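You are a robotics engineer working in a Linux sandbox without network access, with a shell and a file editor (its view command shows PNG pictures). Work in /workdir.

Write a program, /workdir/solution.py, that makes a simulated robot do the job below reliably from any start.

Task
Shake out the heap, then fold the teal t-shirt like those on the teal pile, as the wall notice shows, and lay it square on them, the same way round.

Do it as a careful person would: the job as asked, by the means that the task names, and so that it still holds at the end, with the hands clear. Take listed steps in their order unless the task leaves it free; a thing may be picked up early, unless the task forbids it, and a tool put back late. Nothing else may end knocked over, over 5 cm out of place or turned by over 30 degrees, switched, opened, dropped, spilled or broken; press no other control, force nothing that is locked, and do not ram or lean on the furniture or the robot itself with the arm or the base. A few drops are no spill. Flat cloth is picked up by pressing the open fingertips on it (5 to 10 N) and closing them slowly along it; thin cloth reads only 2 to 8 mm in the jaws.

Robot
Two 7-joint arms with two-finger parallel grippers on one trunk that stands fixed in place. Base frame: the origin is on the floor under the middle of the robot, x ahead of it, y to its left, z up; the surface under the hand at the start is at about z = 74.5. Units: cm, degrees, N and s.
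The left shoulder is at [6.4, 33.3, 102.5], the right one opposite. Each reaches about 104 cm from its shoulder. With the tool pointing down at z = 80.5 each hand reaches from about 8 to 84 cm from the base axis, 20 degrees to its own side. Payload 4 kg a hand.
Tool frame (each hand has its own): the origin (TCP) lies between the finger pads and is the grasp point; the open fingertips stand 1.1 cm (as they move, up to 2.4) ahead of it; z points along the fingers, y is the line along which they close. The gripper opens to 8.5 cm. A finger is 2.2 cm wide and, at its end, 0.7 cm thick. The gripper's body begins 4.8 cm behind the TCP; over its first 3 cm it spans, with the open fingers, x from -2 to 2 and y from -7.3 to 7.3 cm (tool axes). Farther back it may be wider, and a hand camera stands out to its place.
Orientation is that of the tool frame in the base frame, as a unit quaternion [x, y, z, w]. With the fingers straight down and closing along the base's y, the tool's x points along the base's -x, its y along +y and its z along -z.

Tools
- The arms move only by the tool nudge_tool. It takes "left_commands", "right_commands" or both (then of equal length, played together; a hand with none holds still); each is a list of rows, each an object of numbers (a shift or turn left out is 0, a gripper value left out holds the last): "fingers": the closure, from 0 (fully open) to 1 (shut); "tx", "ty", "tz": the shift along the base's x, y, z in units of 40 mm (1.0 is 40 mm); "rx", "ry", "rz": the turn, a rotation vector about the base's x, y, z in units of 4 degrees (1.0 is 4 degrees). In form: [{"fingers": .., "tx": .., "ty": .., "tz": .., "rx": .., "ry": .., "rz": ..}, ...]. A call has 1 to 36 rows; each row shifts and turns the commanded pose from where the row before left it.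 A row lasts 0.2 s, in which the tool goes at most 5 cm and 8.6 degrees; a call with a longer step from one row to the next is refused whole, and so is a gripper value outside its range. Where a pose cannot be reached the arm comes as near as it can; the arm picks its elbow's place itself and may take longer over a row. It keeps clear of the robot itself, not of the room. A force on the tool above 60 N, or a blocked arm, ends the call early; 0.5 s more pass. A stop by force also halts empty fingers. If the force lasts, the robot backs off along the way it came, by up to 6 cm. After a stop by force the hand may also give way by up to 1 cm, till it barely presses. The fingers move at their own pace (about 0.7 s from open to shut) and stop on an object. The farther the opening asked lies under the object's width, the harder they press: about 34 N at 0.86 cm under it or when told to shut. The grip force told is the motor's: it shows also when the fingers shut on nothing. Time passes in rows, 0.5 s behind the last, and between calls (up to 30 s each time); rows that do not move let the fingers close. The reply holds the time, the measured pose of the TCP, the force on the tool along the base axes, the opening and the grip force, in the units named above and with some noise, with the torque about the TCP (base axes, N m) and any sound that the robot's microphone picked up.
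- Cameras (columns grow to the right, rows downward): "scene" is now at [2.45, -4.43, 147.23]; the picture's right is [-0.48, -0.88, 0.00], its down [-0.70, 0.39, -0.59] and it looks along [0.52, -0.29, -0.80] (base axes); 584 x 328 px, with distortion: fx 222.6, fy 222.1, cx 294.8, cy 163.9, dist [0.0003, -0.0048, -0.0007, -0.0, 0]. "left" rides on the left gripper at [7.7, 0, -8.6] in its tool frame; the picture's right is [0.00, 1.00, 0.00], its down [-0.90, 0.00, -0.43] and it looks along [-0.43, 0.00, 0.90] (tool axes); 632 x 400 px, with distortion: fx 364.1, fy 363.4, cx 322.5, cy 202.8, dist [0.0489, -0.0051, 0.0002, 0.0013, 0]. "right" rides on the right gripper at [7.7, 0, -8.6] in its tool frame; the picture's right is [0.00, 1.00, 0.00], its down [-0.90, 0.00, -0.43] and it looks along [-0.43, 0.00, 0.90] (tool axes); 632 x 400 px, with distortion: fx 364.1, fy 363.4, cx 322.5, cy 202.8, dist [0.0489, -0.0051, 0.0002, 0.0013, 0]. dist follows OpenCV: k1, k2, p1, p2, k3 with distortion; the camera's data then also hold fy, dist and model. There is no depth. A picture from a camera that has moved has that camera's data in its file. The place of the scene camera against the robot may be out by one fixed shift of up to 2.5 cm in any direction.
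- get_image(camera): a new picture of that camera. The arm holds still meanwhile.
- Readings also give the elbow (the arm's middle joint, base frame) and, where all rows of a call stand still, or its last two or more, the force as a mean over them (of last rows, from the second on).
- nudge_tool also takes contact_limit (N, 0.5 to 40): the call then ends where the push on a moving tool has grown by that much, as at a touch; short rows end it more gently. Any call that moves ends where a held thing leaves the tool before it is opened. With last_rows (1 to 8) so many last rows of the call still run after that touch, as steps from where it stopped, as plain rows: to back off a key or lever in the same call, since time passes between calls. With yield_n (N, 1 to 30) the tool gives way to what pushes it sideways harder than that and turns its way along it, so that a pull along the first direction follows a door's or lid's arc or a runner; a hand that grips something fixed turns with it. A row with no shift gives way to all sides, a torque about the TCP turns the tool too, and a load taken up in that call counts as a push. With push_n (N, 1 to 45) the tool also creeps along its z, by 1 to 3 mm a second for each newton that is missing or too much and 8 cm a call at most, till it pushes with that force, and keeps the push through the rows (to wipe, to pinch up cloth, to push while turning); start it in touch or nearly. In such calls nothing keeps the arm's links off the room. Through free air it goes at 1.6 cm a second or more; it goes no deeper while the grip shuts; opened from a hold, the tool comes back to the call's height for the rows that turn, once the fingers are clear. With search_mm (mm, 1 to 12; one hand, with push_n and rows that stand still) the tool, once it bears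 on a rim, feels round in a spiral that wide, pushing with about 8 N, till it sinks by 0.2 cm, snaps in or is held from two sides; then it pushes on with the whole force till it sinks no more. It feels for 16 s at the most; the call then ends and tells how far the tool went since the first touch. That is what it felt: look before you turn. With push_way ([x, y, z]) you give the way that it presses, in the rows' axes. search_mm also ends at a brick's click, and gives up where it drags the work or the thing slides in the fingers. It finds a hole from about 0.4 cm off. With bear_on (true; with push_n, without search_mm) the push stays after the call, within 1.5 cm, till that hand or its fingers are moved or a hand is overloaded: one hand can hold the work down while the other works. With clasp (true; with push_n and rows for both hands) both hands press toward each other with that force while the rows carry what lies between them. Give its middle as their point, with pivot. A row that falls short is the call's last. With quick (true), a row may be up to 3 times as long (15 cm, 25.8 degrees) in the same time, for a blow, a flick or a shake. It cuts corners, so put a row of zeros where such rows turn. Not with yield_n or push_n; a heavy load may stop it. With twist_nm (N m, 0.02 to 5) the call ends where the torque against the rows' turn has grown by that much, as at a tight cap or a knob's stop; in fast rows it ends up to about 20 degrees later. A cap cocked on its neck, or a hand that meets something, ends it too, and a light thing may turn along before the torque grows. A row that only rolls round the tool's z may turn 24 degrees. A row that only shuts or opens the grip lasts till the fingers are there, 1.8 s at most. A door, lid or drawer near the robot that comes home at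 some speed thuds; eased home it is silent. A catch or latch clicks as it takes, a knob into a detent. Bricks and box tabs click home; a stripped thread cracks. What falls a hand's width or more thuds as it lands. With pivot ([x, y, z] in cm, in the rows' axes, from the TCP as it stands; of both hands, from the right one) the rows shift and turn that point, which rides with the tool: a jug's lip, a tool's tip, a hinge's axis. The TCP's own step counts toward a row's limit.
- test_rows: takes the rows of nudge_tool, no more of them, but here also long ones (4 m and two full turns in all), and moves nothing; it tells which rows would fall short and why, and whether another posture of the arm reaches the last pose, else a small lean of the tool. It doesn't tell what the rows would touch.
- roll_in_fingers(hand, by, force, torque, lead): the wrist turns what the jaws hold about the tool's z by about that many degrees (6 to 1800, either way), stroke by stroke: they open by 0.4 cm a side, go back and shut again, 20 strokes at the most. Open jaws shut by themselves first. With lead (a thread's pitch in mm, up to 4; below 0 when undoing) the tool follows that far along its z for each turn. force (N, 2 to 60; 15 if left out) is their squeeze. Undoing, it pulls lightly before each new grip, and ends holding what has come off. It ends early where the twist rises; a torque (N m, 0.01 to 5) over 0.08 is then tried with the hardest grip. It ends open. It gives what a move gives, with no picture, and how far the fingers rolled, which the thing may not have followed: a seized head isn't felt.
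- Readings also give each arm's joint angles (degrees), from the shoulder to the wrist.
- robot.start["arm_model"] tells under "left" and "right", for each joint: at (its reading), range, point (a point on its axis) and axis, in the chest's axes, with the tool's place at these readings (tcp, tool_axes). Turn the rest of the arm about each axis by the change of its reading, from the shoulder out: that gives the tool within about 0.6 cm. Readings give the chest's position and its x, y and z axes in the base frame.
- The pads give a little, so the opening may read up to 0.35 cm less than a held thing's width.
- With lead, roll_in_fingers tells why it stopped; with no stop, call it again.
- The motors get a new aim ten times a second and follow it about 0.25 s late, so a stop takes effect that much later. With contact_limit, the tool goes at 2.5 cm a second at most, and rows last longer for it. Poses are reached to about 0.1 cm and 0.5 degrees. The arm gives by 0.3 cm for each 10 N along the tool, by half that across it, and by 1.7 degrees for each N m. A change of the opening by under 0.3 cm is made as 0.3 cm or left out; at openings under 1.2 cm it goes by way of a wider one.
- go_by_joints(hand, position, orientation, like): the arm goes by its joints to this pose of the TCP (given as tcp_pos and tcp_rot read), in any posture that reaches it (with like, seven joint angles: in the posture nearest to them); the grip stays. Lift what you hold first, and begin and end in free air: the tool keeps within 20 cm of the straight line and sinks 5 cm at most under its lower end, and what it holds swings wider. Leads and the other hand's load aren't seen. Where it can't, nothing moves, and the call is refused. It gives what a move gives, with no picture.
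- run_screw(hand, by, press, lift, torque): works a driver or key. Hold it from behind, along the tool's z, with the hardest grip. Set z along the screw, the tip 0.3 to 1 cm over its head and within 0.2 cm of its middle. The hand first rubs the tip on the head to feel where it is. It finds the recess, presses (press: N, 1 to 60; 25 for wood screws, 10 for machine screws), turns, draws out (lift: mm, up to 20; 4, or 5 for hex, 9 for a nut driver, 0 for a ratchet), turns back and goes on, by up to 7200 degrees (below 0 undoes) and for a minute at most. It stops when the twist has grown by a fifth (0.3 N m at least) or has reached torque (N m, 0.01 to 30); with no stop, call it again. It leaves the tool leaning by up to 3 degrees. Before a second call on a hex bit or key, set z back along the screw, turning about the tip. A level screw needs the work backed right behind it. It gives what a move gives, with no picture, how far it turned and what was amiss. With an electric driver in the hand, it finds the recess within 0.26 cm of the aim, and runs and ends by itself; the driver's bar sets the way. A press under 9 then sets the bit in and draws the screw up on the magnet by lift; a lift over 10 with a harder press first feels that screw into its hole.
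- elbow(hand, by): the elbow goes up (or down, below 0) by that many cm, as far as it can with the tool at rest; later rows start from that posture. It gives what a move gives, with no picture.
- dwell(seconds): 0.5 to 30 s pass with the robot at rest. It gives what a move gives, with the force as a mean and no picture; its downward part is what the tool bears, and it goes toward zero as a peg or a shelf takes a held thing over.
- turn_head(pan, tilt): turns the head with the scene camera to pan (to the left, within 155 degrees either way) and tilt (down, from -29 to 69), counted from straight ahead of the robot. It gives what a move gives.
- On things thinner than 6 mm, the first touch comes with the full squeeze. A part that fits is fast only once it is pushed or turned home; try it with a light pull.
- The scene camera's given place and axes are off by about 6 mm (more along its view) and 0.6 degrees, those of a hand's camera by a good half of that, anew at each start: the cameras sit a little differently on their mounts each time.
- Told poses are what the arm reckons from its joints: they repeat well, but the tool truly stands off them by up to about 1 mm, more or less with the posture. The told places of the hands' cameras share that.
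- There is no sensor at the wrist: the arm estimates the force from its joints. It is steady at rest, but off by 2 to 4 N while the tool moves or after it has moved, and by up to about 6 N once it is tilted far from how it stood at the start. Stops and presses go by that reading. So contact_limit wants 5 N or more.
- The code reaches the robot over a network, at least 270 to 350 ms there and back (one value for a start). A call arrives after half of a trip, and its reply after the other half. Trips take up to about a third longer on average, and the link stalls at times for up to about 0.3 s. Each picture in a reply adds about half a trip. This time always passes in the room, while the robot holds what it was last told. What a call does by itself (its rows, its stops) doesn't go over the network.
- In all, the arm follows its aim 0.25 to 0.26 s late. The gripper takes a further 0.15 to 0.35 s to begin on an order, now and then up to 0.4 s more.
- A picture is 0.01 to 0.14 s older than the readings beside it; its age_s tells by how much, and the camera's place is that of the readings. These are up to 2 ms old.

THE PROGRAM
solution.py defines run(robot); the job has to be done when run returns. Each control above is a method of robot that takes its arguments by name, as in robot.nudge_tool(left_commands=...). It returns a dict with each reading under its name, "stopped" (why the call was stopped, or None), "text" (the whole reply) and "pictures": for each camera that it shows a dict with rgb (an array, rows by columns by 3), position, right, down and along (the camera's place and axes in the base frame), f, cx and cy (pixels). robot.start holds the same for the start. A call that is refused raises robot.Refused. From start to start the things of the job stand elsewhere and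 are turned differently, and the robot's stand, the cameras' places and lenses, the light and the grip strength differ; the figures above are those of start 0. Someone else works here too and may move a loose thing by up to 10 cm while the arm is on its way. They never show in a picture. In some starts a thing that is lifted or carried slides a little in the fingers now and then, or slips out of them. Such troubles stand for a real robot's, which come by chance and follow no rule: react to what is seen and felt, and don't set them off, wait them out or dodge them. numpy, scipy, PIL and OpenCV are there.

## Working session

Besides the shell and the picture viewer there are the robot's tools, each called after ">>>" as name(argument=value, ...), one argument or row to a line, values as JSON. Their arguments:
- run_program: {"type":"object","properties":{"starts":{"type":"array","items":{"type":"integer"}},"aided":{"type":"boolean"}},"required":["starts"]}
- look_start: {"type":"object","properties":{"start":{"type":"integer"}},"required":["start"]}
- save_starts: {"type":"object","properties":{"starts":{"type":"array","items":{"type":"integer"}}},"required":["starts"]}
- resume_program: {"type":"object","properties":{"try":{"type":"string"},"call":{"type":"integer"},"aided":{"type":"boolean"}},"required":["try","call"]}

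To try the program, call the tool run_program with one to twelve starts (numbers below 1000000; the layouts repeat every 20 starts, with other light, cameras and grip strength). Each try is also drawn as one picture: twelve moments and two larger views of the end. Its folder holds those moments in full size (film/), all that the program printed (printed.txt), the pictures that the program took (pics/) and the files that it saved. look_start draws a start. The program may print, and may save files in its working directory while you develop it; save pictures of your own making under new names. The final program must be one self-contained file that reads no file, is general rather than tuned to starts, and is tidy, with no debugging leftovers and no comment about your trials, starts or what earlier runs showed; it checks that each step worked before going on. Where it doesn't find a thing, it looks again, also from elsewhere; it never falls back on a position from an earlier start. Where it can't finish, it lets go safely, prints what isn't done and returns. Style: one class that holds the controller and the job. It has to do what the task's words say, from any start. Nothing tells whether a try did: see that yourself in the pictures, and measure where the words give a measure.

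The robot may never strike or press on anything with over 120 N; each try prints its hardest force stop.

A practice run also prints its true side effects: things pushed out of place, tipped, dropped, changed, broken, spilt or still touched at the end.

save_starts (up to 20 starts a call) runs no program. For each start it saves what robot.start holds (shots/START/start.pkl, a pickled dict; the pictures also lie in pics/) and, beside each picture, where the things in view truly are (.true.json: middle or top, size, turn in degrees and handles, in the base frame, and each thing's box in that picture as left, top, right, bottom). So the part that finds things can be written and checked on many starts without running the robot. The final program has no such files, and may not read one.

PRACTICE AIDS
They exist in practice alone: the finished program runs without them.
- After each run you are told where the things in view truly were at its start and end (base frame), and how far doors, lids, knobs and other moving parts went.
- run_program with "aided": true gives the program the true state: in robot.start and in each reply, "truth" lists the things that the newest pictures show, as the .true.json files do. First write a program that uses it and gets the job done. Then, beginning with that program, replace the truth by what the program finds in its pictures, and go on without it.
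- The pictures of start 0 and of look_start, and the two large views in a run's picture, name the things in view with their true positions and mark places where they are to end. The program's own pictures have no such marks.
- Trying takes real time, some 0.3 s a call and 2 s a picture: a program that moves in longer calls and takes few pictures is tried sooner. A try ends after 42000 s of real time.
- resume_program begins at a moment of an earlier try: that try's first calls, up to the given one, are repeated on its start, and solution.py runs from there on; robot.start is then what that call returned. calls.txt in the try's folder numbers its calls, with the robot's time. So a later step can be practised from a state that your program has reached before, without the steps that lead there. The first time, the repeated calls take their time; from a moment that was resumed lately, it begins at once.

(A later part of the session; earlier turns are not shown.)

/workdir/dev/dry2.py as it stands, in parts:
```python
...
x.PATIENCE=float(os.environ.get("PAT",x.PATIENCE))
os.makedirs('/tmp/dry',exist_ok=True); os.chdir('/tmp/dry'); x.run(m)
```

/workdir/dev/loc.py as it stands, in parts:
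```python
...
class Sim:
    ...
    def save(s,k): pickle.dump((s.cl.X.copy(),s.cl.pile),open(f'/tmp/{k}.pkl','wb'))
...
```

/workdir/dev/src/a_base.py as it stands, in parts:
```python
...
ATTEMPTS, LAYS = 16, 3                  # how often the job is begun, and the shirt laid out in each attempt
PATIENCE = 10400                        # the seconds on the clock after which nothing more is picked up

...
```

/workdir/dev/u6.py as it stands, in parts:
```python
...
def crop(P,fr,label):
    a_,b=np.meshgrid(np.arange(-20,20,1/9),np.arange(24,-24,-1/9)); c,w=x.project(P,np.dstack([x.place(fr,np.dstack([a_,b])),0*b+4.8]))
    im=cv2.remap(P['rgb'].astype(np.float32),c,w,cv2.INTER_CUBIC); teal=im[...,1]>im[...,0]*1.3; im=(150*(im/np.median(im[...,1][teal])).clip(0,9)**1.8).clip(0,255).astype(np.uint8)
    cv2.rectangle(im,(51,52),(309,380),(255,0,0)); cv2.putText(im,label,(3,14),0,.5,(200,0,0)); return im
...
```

```bash
cd /workdir/dev; sed -i 's/^os.makedirs/x.relief=lambda P,f,r=x.relief:(lambda pl,H:(pl,2+1.6*np.exp(-((pl-(6,-4))**2).sum(-1)\/9)))(*r(P,f))\nos.makedirs/' dry2.py; echo 'print("robot time",m.t)' >> dry2.py; time DRY=1 timeout 40 python3 dry2.py 12; echo rc $?; cmp /workdir/solution.py solution_034.py
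```

```text
diag [-16.48430175  34.56219148 -31.90337218]
robot time 329.09999999999957
rc 0
real	0m15.427s
user	0m15.169s
sys	0m0.576s
```

>>> run_program(
  starts=[86,87,88,89,90,91,92,93,94,95,96,97],
)

```text
start 86: the program ran to its end; ended at 367 s after 121 calls; force stops 0; side effects: none; picture: runs/035_start86/film.png
truly, at the start (base frame, cm): teal t-shirt middle [60.8, -42.1, 78.9], its own corners (two of the hem, then the upper outer ends) [[53.6, -36.0, 74.9], [62.9, -41.5, 74.7], [46.3, -45.3, 75.7], [60.2, -33.0, 74.6]], the middle of its top edge [66.3, -52.1, 75.0], 12% lying open
truly, at the end (base frame, cm): teal t-shirt middle [18.8, -98.8, 79.4], its own corners (two of the hem, then the upper outer ends) [[30.2, -101.1, 79.3], [15.5, -109.1, 79.5], [23.0, -108.4, 79.2], [21.6, -103.7, 79.6]], the middle of its top edge [33.8, -106.2, 78.6], 31% lying open

start 87: the program ran to its end; ended at 345 s after 107 calls; force stops 0; side effects: none; picture: runs/035_start87/film.png
truly, at the start (base frame, cm): teal t-shirt middle [58.8, -46.5, 78.9], its own corners (two of the hem, then the upper outer ends) [[66.0, -52.5, 74.9], [56.7, -47.0, 74.7], [73.4, -43.2, 75.7], [59.5, -55.5, 74.6]], the middle of its top edge [53.3, -36.5, 75.0], 12% lying open
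truly, at the end (base frame, cm): teal t-shirt middle [78.3, -37.1, 76.7], its own corners (two of the hem, then the upper outer ends) [[86.8, -34.0, 74.7], [71.5, -37.8, 74.7], [84.4, -47.3, 74.6], [55.9, -20.3, 75.2]], the middle of its top edge [81.6, -27.8, 75.1], 24% lying open
A step went wrong (fold sides: the shirt does not come to lie flat).
A step went wrong (spread by the ends: time is up).
Not done: the shirt does not lie neatly folded on the pile.

start 88: the program ran to its end; ended at 329 s after 107 calls; force stops 0; side effects: none; picture: runs/035_start88/film.png
truly, at the start (base frame, cm): teal t-shirt middle [60.8, -42.1, 78.9], its own corners (two of the hem, then the upper outer ends) [[53.6, -36.0, 74.9], [62.9, -41.5, 74.7], [46.3, -45.3, 75.7], [60.2, -33.0, 74.6]], the middle of its top edge [66.3, -52.1, 75.0], 12% lying open
truly, at the end (base frame, cm): teal t-shirt middle [7.1, -98.2, 79.6], its own corners (two of the hem, then the upper outer ends) [[18.1, -102.1, 79.6], [7.5, -108.5, 79.9], [9.5, -106.2, 80.5], [9.7, -105.1, 79.9]], the middle of its top edge [19.9, -110.5, 78.6], 29% lying open

start 89: the program ran to its end; ended at 353 s after 123 calls; force stops 0; side effects: none; picture: runs/035_start89/film.png
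truly, at the start (base frame, cm): teal t-shirt middle [60.8, -42.1, 78.9], its own corners (two of the hem, then the upper outer ends) [[53.6, -36.0, 74.9], [62.9, -41.5, 74.7], [46.3, -45.3, 75.7], [60.2, -33.0, 74.6]], the middle of its top edge [66.3, -52.1, 75.0], 12% lying open
truly, at the end (base frame, cm): teal t-shirt middle [11.1, -102.0, 79.5], its own corners (two of the hem, then the upper outer ends) [[23.8, -108.1, 79.5], [11.6, -113.8, 79.4], [14.3, -112.9, 80.5], [12.1, -106.9, 80.0]], the middle of its top edge [25.8, -111.9, 78.6], 29% lying open

start 90: the program ran to its end; ended at 401 s after 130 calls; force stops 0; side effects: none; picture: runs/035_start90/film.png
truly, at the start (base frame, cm): teal t-shirt middle [58.8, -46.5, 78.9], its own corners (two of the hem, then the upper outer ends) [[66.0, -52.5, 74.9], [56.7, -47.0, 74.7], [73.4, -43.2, 75.7], [59.5, -55.5, 74.6]], the middle of its top edge [53.3, -36.5, 75.0], 12% lying open
truly, at the end (base frame, cm): teal t-shirt middle [7.4, -101.2, 79.5], its own corners (two of the hem, then the upper outer ends) [[20.6, -103.0, 79.6], [5.9, -113.9, 79.6], [14.7, -112.7, 78.6], [9.2, -104.2, 78.9]], the middle of its top edge [23.9, -108.4, 78.6], 30% lying open

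start 91: the program ran to its end; ended at 387 s after 137 calls; force stops 0; side effects: none; picture: runs/035_start91/film.png
truly, at the start (base frame, cm): teal t-shirt middle [60.8, -42.1, 78.9], its own corners (two of the hem, then the upper outer ends) [[53.6, -36.0, 74.9], [62.9, -41.5, 74.7], [46.3, -45.3, 75.7], [60.2, -33.0, 74.6]], the middle of its top edge [66.3, -52.1, 75.0], 12% lying open
truly, at the end (base frame, cm): teal t-shirt middle [4.7, -98.7, 79.7], its own corners (two of the hem, then the upper outer ends) [[17.0, -99.0, 78.6], [7.1, -100.3, 80.2], [11.1, -106.6, 78.5], [6.1, -104.4, 81.0]], the middle of its top edge [21.0, -107.8, 78.6], 28% lying open

start 92: the program ran to its end; ended at 338 s after 110 calls; force stops 0; side effects: none; picture: runs/035_start92/film.png
truly, at the start (base frame, cm): teal t-shirt middle [60.8, -42.1, 78.9], its own corners (two of the hem, then the upper outer ends) [[53.6, -36.0, 74.9], [62.9, -41.5, 74.7], [46.3, -45.3, 75.7], [60.2, -33.0, 74.6]], the middle of its top edge [66.3, -52.1, 75.0], 12% lying open
truly, at the end (base frame, cm): teal t-shirt middle [16.8, -92.7, 79.5], its own corners (two of the hem, then the upper outer ends) [[25.8, -102.8, 79.3], [12.4, -101.7, 79.7], [12.9, -105.4, 79.7], [15.2, -98.3, 79.7]], the middle of its top edge [23.0, -109.6, 78.6], 29% lying open

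start 93: the program ran to its end; ended at 347 s after 111 calls; force stops 0; side effects: none; picture: runs/035_start93/film.png
truly, at the start (base frame, cm): teal t-shirt middle [58.8, -46.5, 78.9], its own corners (two of the hem, then the upper outer ends) [[66.0, -52.5, 74.9], [56.7, -47.0, 74.7], [73.4, -43.2, 75.7], [59.5, -55.5, 74.6]], the middle of its top edge [53.3, -36.5, 75.0], 12% lying open
truly, at the end (base frame, cm): teal t-shirt middle [15.3, -88.6, 79.5], its own corners (two of the hem, then the upper outer ends) [[25.9, -95.2, 79.2], [19.2, -98.1, 79.3], [16.5, -102.2, 79.7], [15.8, -94.1, 79.5]], the middle of its top edge [26.6, -101.9, 78.6], 29% lying open

start 94: the program ran to its end; ended at 305 s after 99 calls; force stops 0; side effects: none; picture: runs/035_start94/film.png
truly, at the start (base frame, cm): teal t-shirt middle [58.8, -46.5, 78.9], its own corners (two of the hem, then the upper outer ends) [[66.0, -52.5, 74.9], [56.7, -47.0, 74.7], [73.4, -43.2, 75.7], [59.5, -55.5, 74.6]], the middle of its top edge [53.3, -36.5, 75.0], 12% lying open
truly, at the end (base frame, cm): teal t-shirt middle [8.7, -91.7, 79.5], its own corners (two of the hem, then the upper outer ends) [[20.9, -97.5, 79.2], [13.5, -98.6, 79.0], [12.7, -102.6, 79.6], [9.3, -97.7, 79.7]], the middle of its top edge [23.4, -102.6, 78.6], 30% lying open

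start 95: the program ran to its end; ended at 329 s after 106 calls; force stops 0; side effects: none; picture: runs/035_start95/film.png
truly, at the start (base frame, cm): teal t-shirt middle [60.8, -42.1, 78.9], its own corners (two of the hem, then the upper outer ends) [[53.6, -36.0, 74.9], [62.9, -41.5, 74.7], [46.3, -45.3, 75.7], [60.2, -33.0, 74.6]], the middle of its top edge [66.3, -52.1, 75.0], 12% lying open
truly, at the end (base frame, cm): teal t-shirt middle [4.4, -93.9, 79.6], its own corners (two of the hem, then the upper outer ends) [[15.1, -96.1, 79.3], [3.6, -102.7, 79.5], [8.1, -104.5, 79.8], [6.2, -101.4, 79.8]], the middle of its top edge [20.0, -102.5, 78.6], 29% lying open

start 96: the program ran to its end; ended at 357 s after 125 calls; force stops 0; side effects: none; picture: runs/035_start96/film.png
truly, at the start (base frame, cm): teal t-shirt middle [58.8, -46.5, 78.9], its own corners (two of the hem, then the upper outer ends) [[66.0, -52.5, 74.9], [56.7, -47.0, 74.7], [73.4, -43.2, 75.7], [59.5, -55.5, 74.6]], the middle of its top edge [53.3, -36.5, 75.0], 12% lying open
truly, at the end (base frame, cm): teal t-shirt middle [58.6, -59.5, 75.1], its own corners (two of the hem, then the upper outer ends) [[48.3, -21.7, 74.7], [25.2, -49.6, 76.1], [56.8, -90.0, 75.0], [89.4, -45.5, 74.6]], the middle of its top edge [78.5, -80.5, 74.7], 84% lying open
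A step went wrong (fold sides: the shirt does not lie open).
A step went wrong (fold hem: the sides are not folded in neatly).
A step went wrong (fold sides: time is up).
Not done: the shirt does not lie neatly folded on the pile.

start 97: the program ran to its end; ended at 329 s after 109 calls; force stops 0; side effects: none; picture: runs/035_start97/film.png
truly, at the start (base frame, cm): teal t-shirt middle [58.8, -46.5, 78.9], its own corners (two of the hem, then the upper outer ends) [[66.0, -52.5, 74.9], [56.7, -47.0, 74.7], [73.4, -43.2, 75.7], [59.5, -55.5, 74.6]], the middle of its top edge [53.3, -36.5, 75.0], 12% lying open
truly, at the end (base frame, cm): teal t-shirt middle [11.8, -99.8, 79.4], its own corners (two of the hem, then the upper outer ends) [[24.6, -103.0, 79.4], [13.9, -111.0, 79.3], [16.9, -110.6, 80.1], [14.1, -104.4, 79.8]], the middle of its top edge [27.7, -108.4, 78.6], 29% lying open
```

```bash
cd /workdir/dev; cmp /workdir/solution.py solution_034.py && echo same; cat u4.py; RUN=035 timeout 200 python3 u4.py 86 88 89 90 91 92 93 94 95 97
```

```text
same
"""u4.py K[:n]...: the last (or nth) survey of each run: picture and heights"""
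from u1 import *
ims=[];hs=[]
for a in sys.argv[1:]:
    k=a.split(':')[0]; r=f'{RUN}_start{k}'; fs=sorted(os.path.basename(f)[:-4] for f in glob.glob(f'/workdir/runs/{r}/pics/*.png') if not os.path.basename(f).startswith('000'))
    P=[pic(r,n) for n in fs]; cam=[x.AXES@(np.array(p['position'])-x.ORIGIN) for p in P]
    S=[i for i in range(len(P)-2) if abs(cam[i][2]-cam[i+1][2]-10)<1.5 and abs(cam[i+1][0]-cam[i+2][0]-20)<2]
    for n,i in enumerate(S):
        cl=x.patch(x.top_view(P[i],8.5,4.2),cam[i][:2],least=300); 
        j=max(j for j in range(i) if cam[j][0]<-10); c0=x.patch(x.top_view(P[j-1],8.5,3.3),cam[j-1][:2]+(0,2),least=300)
        fr,_=x.fit(c0,x.outline(x.HALF*[(-1,.75),(-1,-1),(1,-1),(1,.75)]),[np.r_[cam[i][:2]+(0,2),t] for t in (0,15)])
        pl,H=x.relief(P[i:i+3],fr); rim=x.within(fr,cl.rim)
        print(k,n,'max %.1f p99 %.1f med %.1f ink %.1f'%(H.max(),np.percentile(H,99),np.median(H),x.within(fr,cl.ink).mean(0)[0]),'over',-rim.min(0)-x.HALF,rim.max(0)-x.HALF,np.round(x.humps(pl,H)).tolist())
        if n<len(S)-1 and ':' not in a: continue
        a_,b=np.meshgrid(np.arange(-18,18,1/9),np.arange(22,-22,-1/9)); c,w=x.project(P[i],np.dstack([x.place(fr,np.dstack([a_,b])),0*b+5.2]))
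        im=cv2.remap(P[i]['rgb'].astype(np.float32),c,w,cv2.INTER_CUBIC); teal=im[...,1]>im[...,0]*1.3; im=(150*(im/np.median(im[...,1][teal])).clip(0,9)**1.8).clip(0,255).astype(np.uint8)
        cv2.rectangle(im,(33,33),(291,362),(255,0,0)); cv2.putText(im,f'{k}/{n}',(3,14),0,.5,(200,0,0))
        h=np.zeros_like(im); m=cv2.resize(cv2.applyColorMap(np.clip(H[::-1]/6*255,0,255).astype(np.uint8),cv2.COLORMAP_JET)[...,::-1],None,fx=1.8,fy=1.8); y0,x0=(np.array(h.shape[:2])-m.shape[:2])//2; h[y0:y0+m.shape[0],x0:x0+m.shape[1]]=m
        ims.append(im); hs.append(h)
n=min(6,len(ims)); sheet(ims[:n]+hs[:n]+ims[n:]+[0*ims[0]]*(2*n-len(ims) if len(ims)>n else 0)+hs[n:],n)
86 0 max 3.5 p99 3.3 med 2.2 ink 0.6 over [0.3 1.5] [3.4 0.6] []
86 1 max 3.3 p99 3.2 med 2.2 ink 0.6 over [0.3 1.4] [1.7 0.6] []
88 0 max 2.7 p99 2.6 med 1.6 ink 0.5 over [1.1 1.2] [ 2.1 -1.1] []
89 0 max 3.2 p99 2.9 med 1.7 ink 0.6 over [0.9 0.2] [ 1.8 -0.9] [[13.0, -0.0]]
89 1 max 3.2 p99 2.7 med 1.5 ink 0.6 over [0.9 0.2] [ 1.7 -0.9] [[13.0, 6.0]]
89 2 max 2.7 p99 2.6 med 1.6 ink 0.7 over [0.9 0.2] [ 1.8 -0.9] []
90 0 max 3.0 p99 2.9 med 1.7 ink 1.0 over [0.7 0.5] [ 1.6 -0.3] []
91 0 max 5.0 p99 4.9 med 2.8 ink 0.8 over [1.2 1.5] [1.  0.1] [[0.0, -1.0]]
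91 1 max 4.7 p99 4.6 med 2.8 ink 0.9 over [1.2 1.4] [1.  0.1] [[2.0, -2.0]]
91 2 max 4.6 p99 4.5 med 2.9 ink 0.8 over [1.2 1.4] [1.  0.2] [[1.0, -2.0]]
92 0 max 3.3 p99 3.2 med 2.2 ink 0.2 over [1.2 0.6] [0.9 0. ] []
93 0 max 3.0 p99 3.0 med 2.0 ink -0.1 over [1.1 0.8] [ 1.5 -0.4] []
94 0 max 3.0 p99 2.7 med 1.7 ink 0.0 over [1.  0.9] [ 1.8 -0.2] []
95 0 max 3.8 p99 3.7 med 2.5 ink 0.8 over [1.  1.6] [2.6 0.2] []
97 0 max 2.7 p99 2.6 med 1.7 ink 0.3 over [0.4 0.5] [1.4 0.3] []
```

View /workdir/dev/o.png

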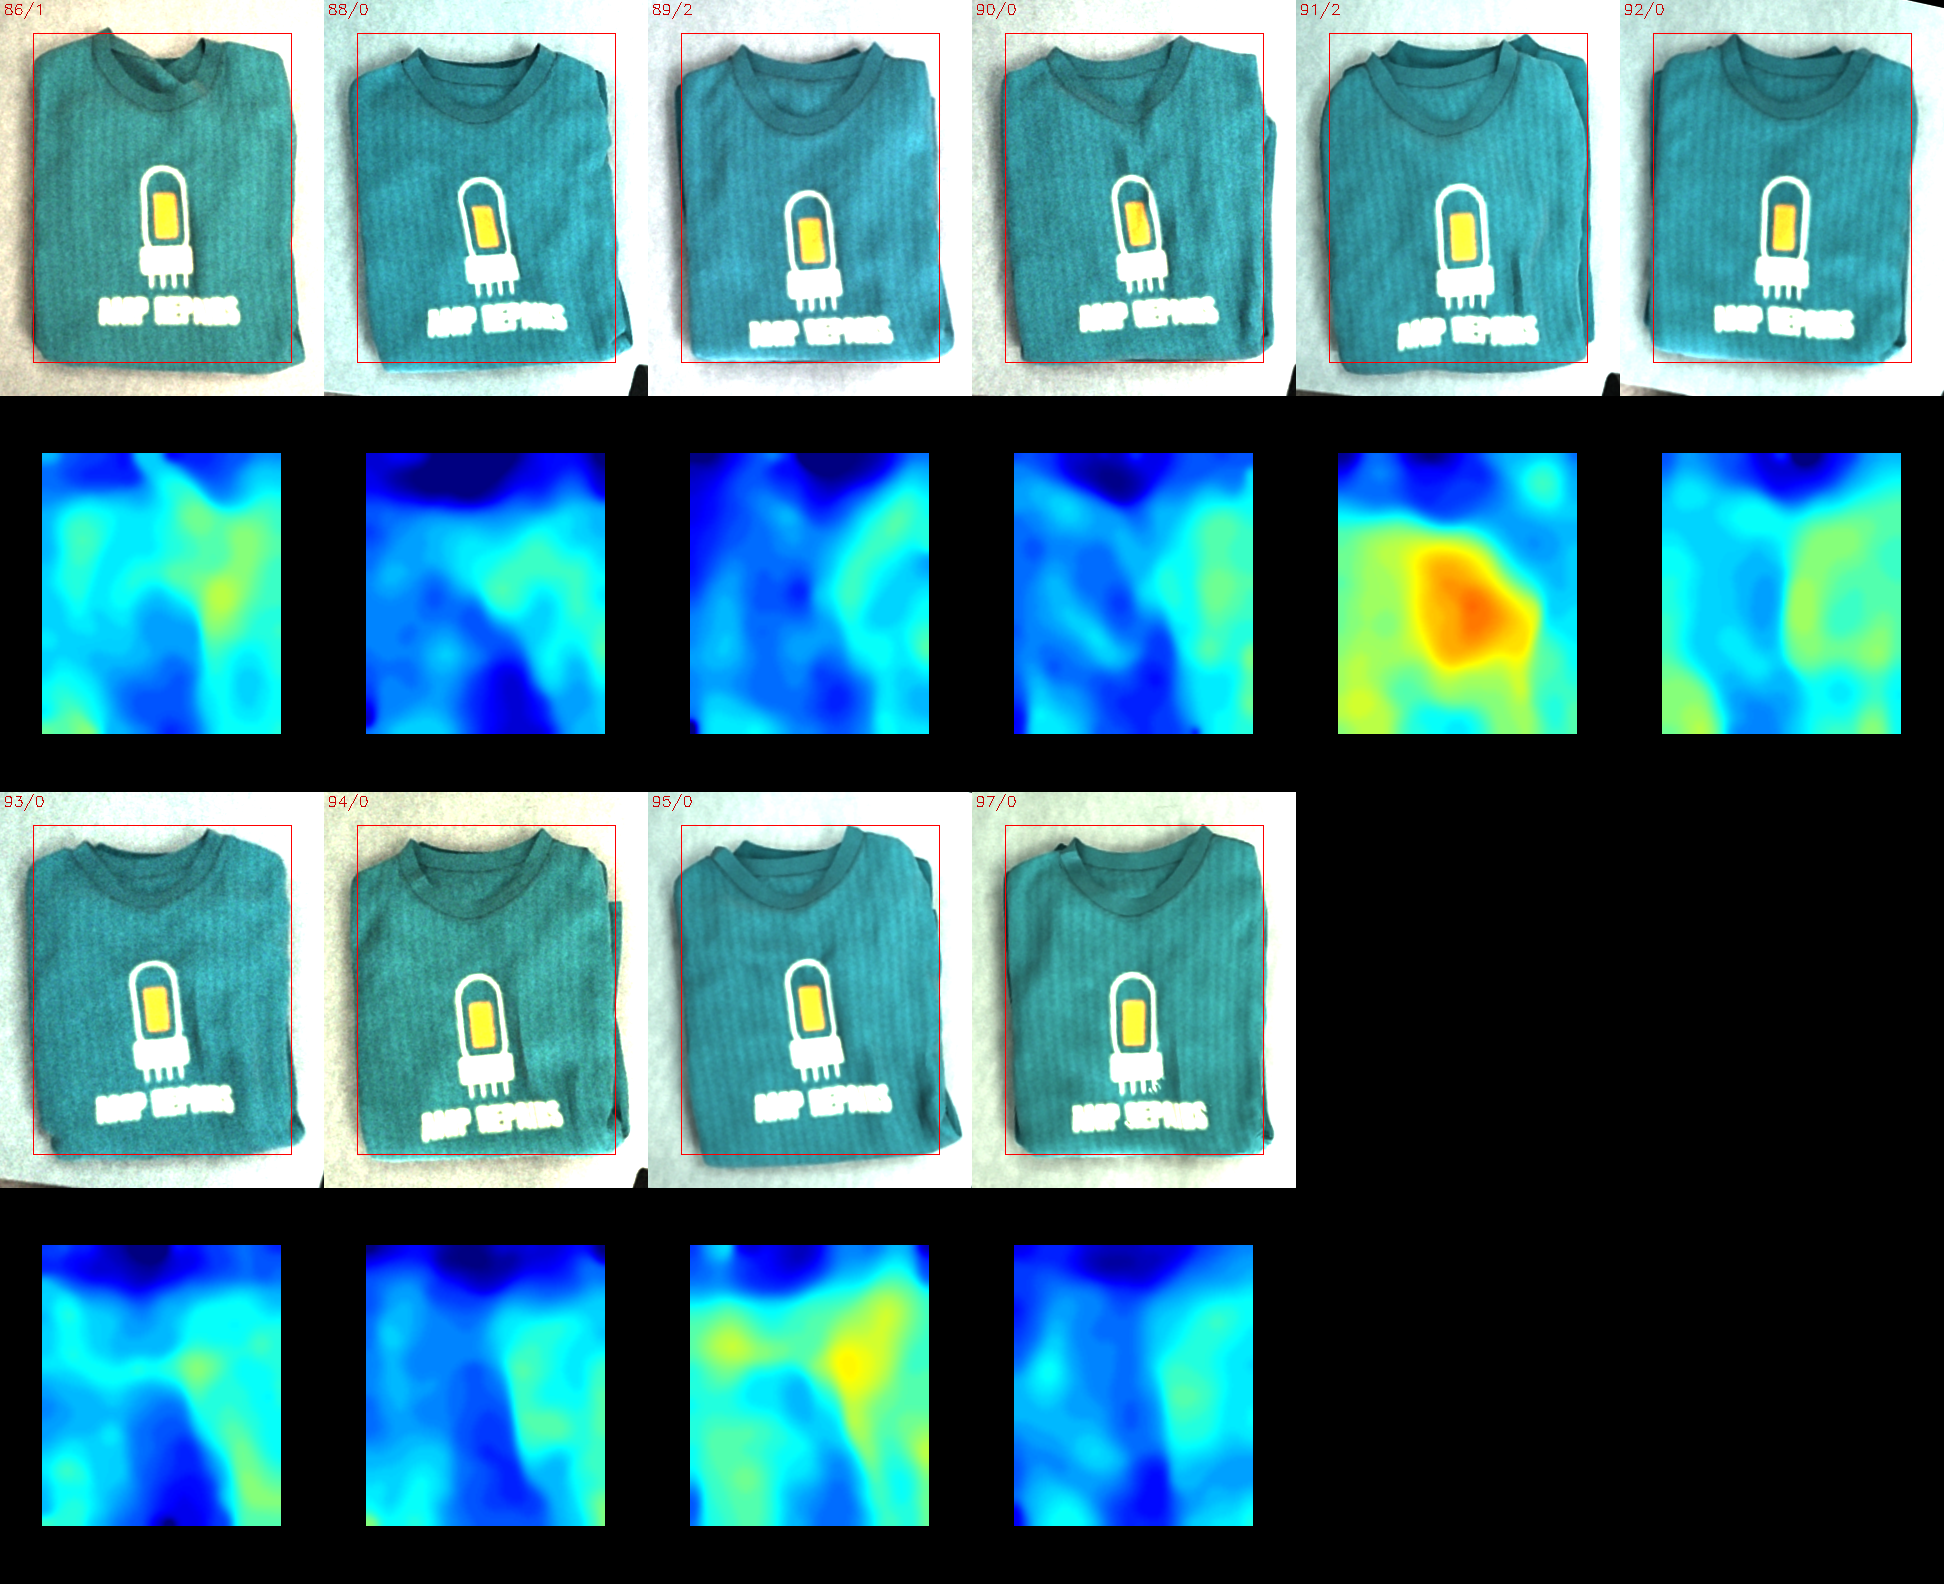

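```bash
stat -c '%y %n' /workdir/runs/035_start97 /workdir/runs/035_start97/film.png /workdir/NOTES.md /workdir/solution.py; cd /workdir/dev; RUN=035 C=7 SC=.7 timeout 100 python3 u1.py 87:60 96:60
```

```text
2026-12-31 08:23:13.137219416 +0000 /workdir/runs/035_start97
1970-01-01 00:00:00.000000000 +0000 /workdir/runs/035_start97/film.png
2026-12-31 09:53:28.444976221 +0000 /workdir/NOTES.md
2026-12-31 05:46:28.413641772 +0000 /workdir/solution.py
23
```

View /workdir/dev/o.png

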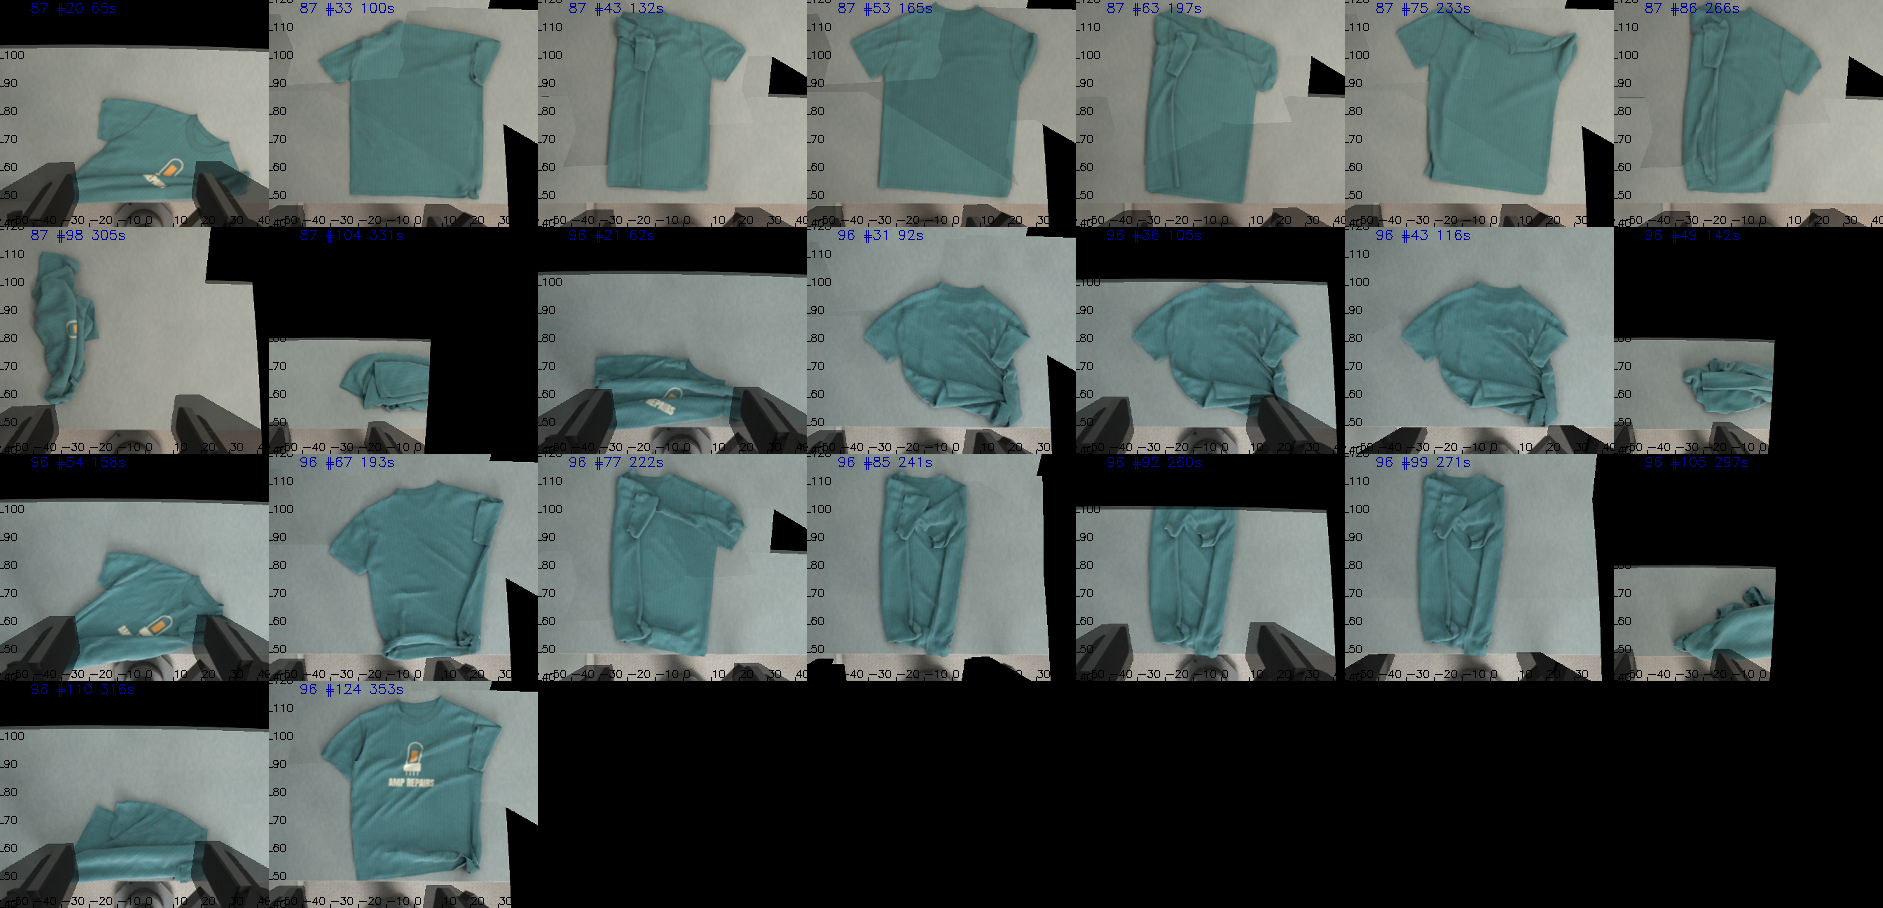

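>>> save_starts(
  starts=[0],
)

```text
shots/0: start.pkl, pics/000_scene.true.json, pics/000_right.true.json, pics/000_left.true.json
```

```bash
cd /workdir/dev; sed -i 's/^PATIENCE = 10400/PATIENCE = 30000/' src/a_base.py; ./build.sh; diff solution_034.py /workdir/solution.py; python3 -c "import ast;ast.parse(open('/workdir/solution.py').read());print('parses')"; timeout 20 python3 - <<'E'
import glob,numpy as np
from PIL import Image
ims=[Image.open(sorted(glob.glob(f'/workdir/runs/035_start{k}/pics/*_right.png'))[-1]).convert('RGB').crop((150,0,500,400)) for k in (86,88,89,90,91,92,93,94,95,97)]
S=Image.new('RGB',(350*5,800))
for i,m in enumerate(ims): S.paste(m,(350*(i%5),400*(i//5)))
S.save('/workdir/dev/o2.png')
E
```

```text
44c44
< PATIENCE = 10400                        # the seconds on the clock after which nothing more is picked up
---
> PATIENCE = 30000                        # the seconds on the clock after which nothing more is picked up
parses
```

View /workdir/dev/o2.png

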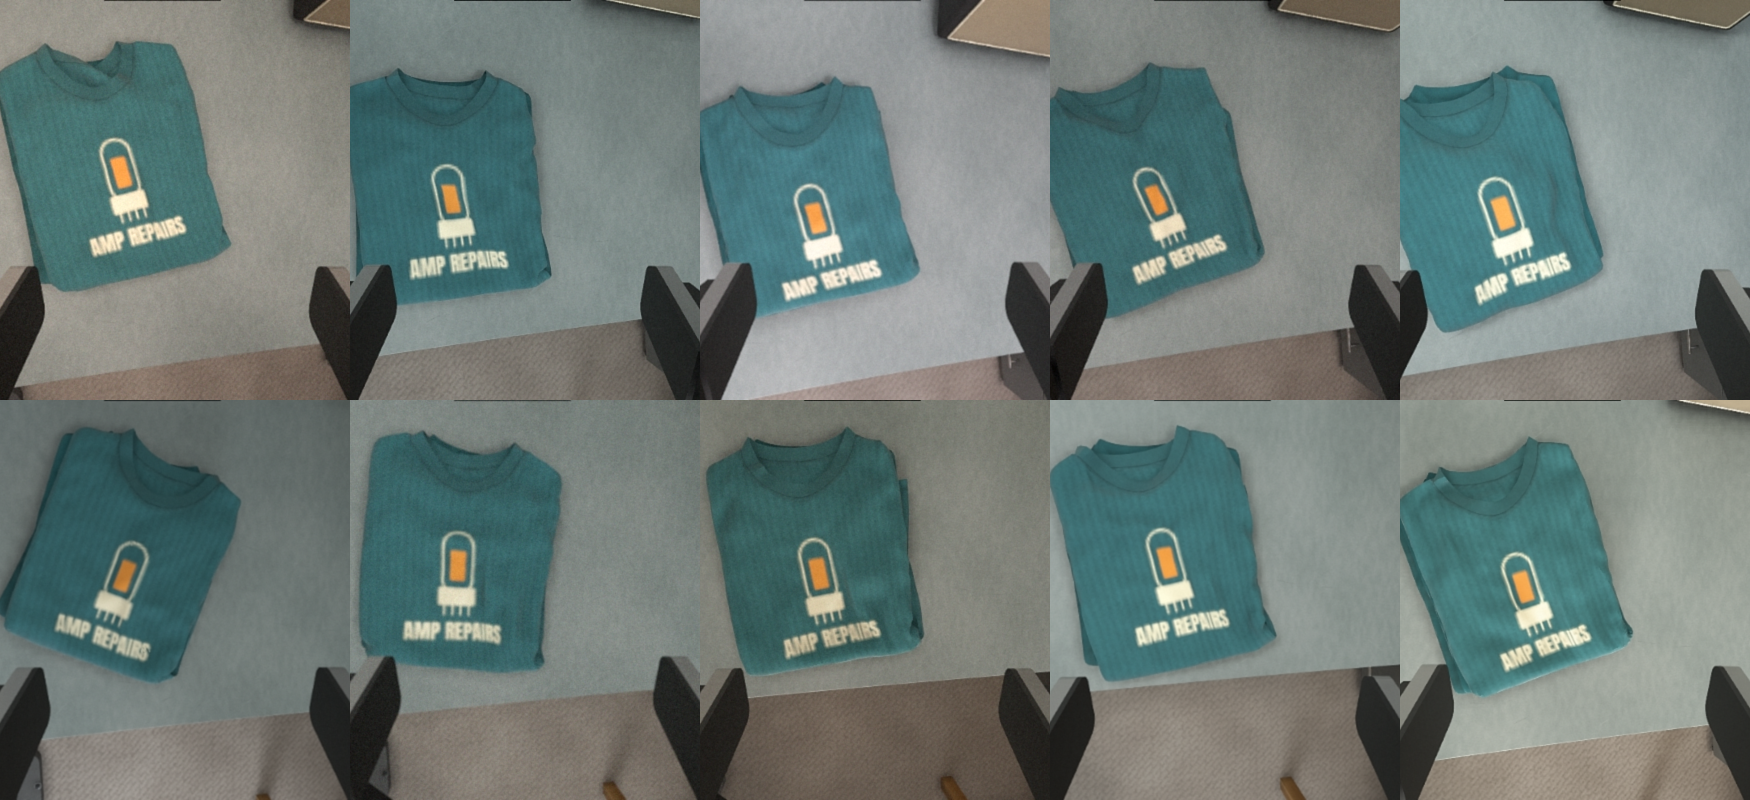

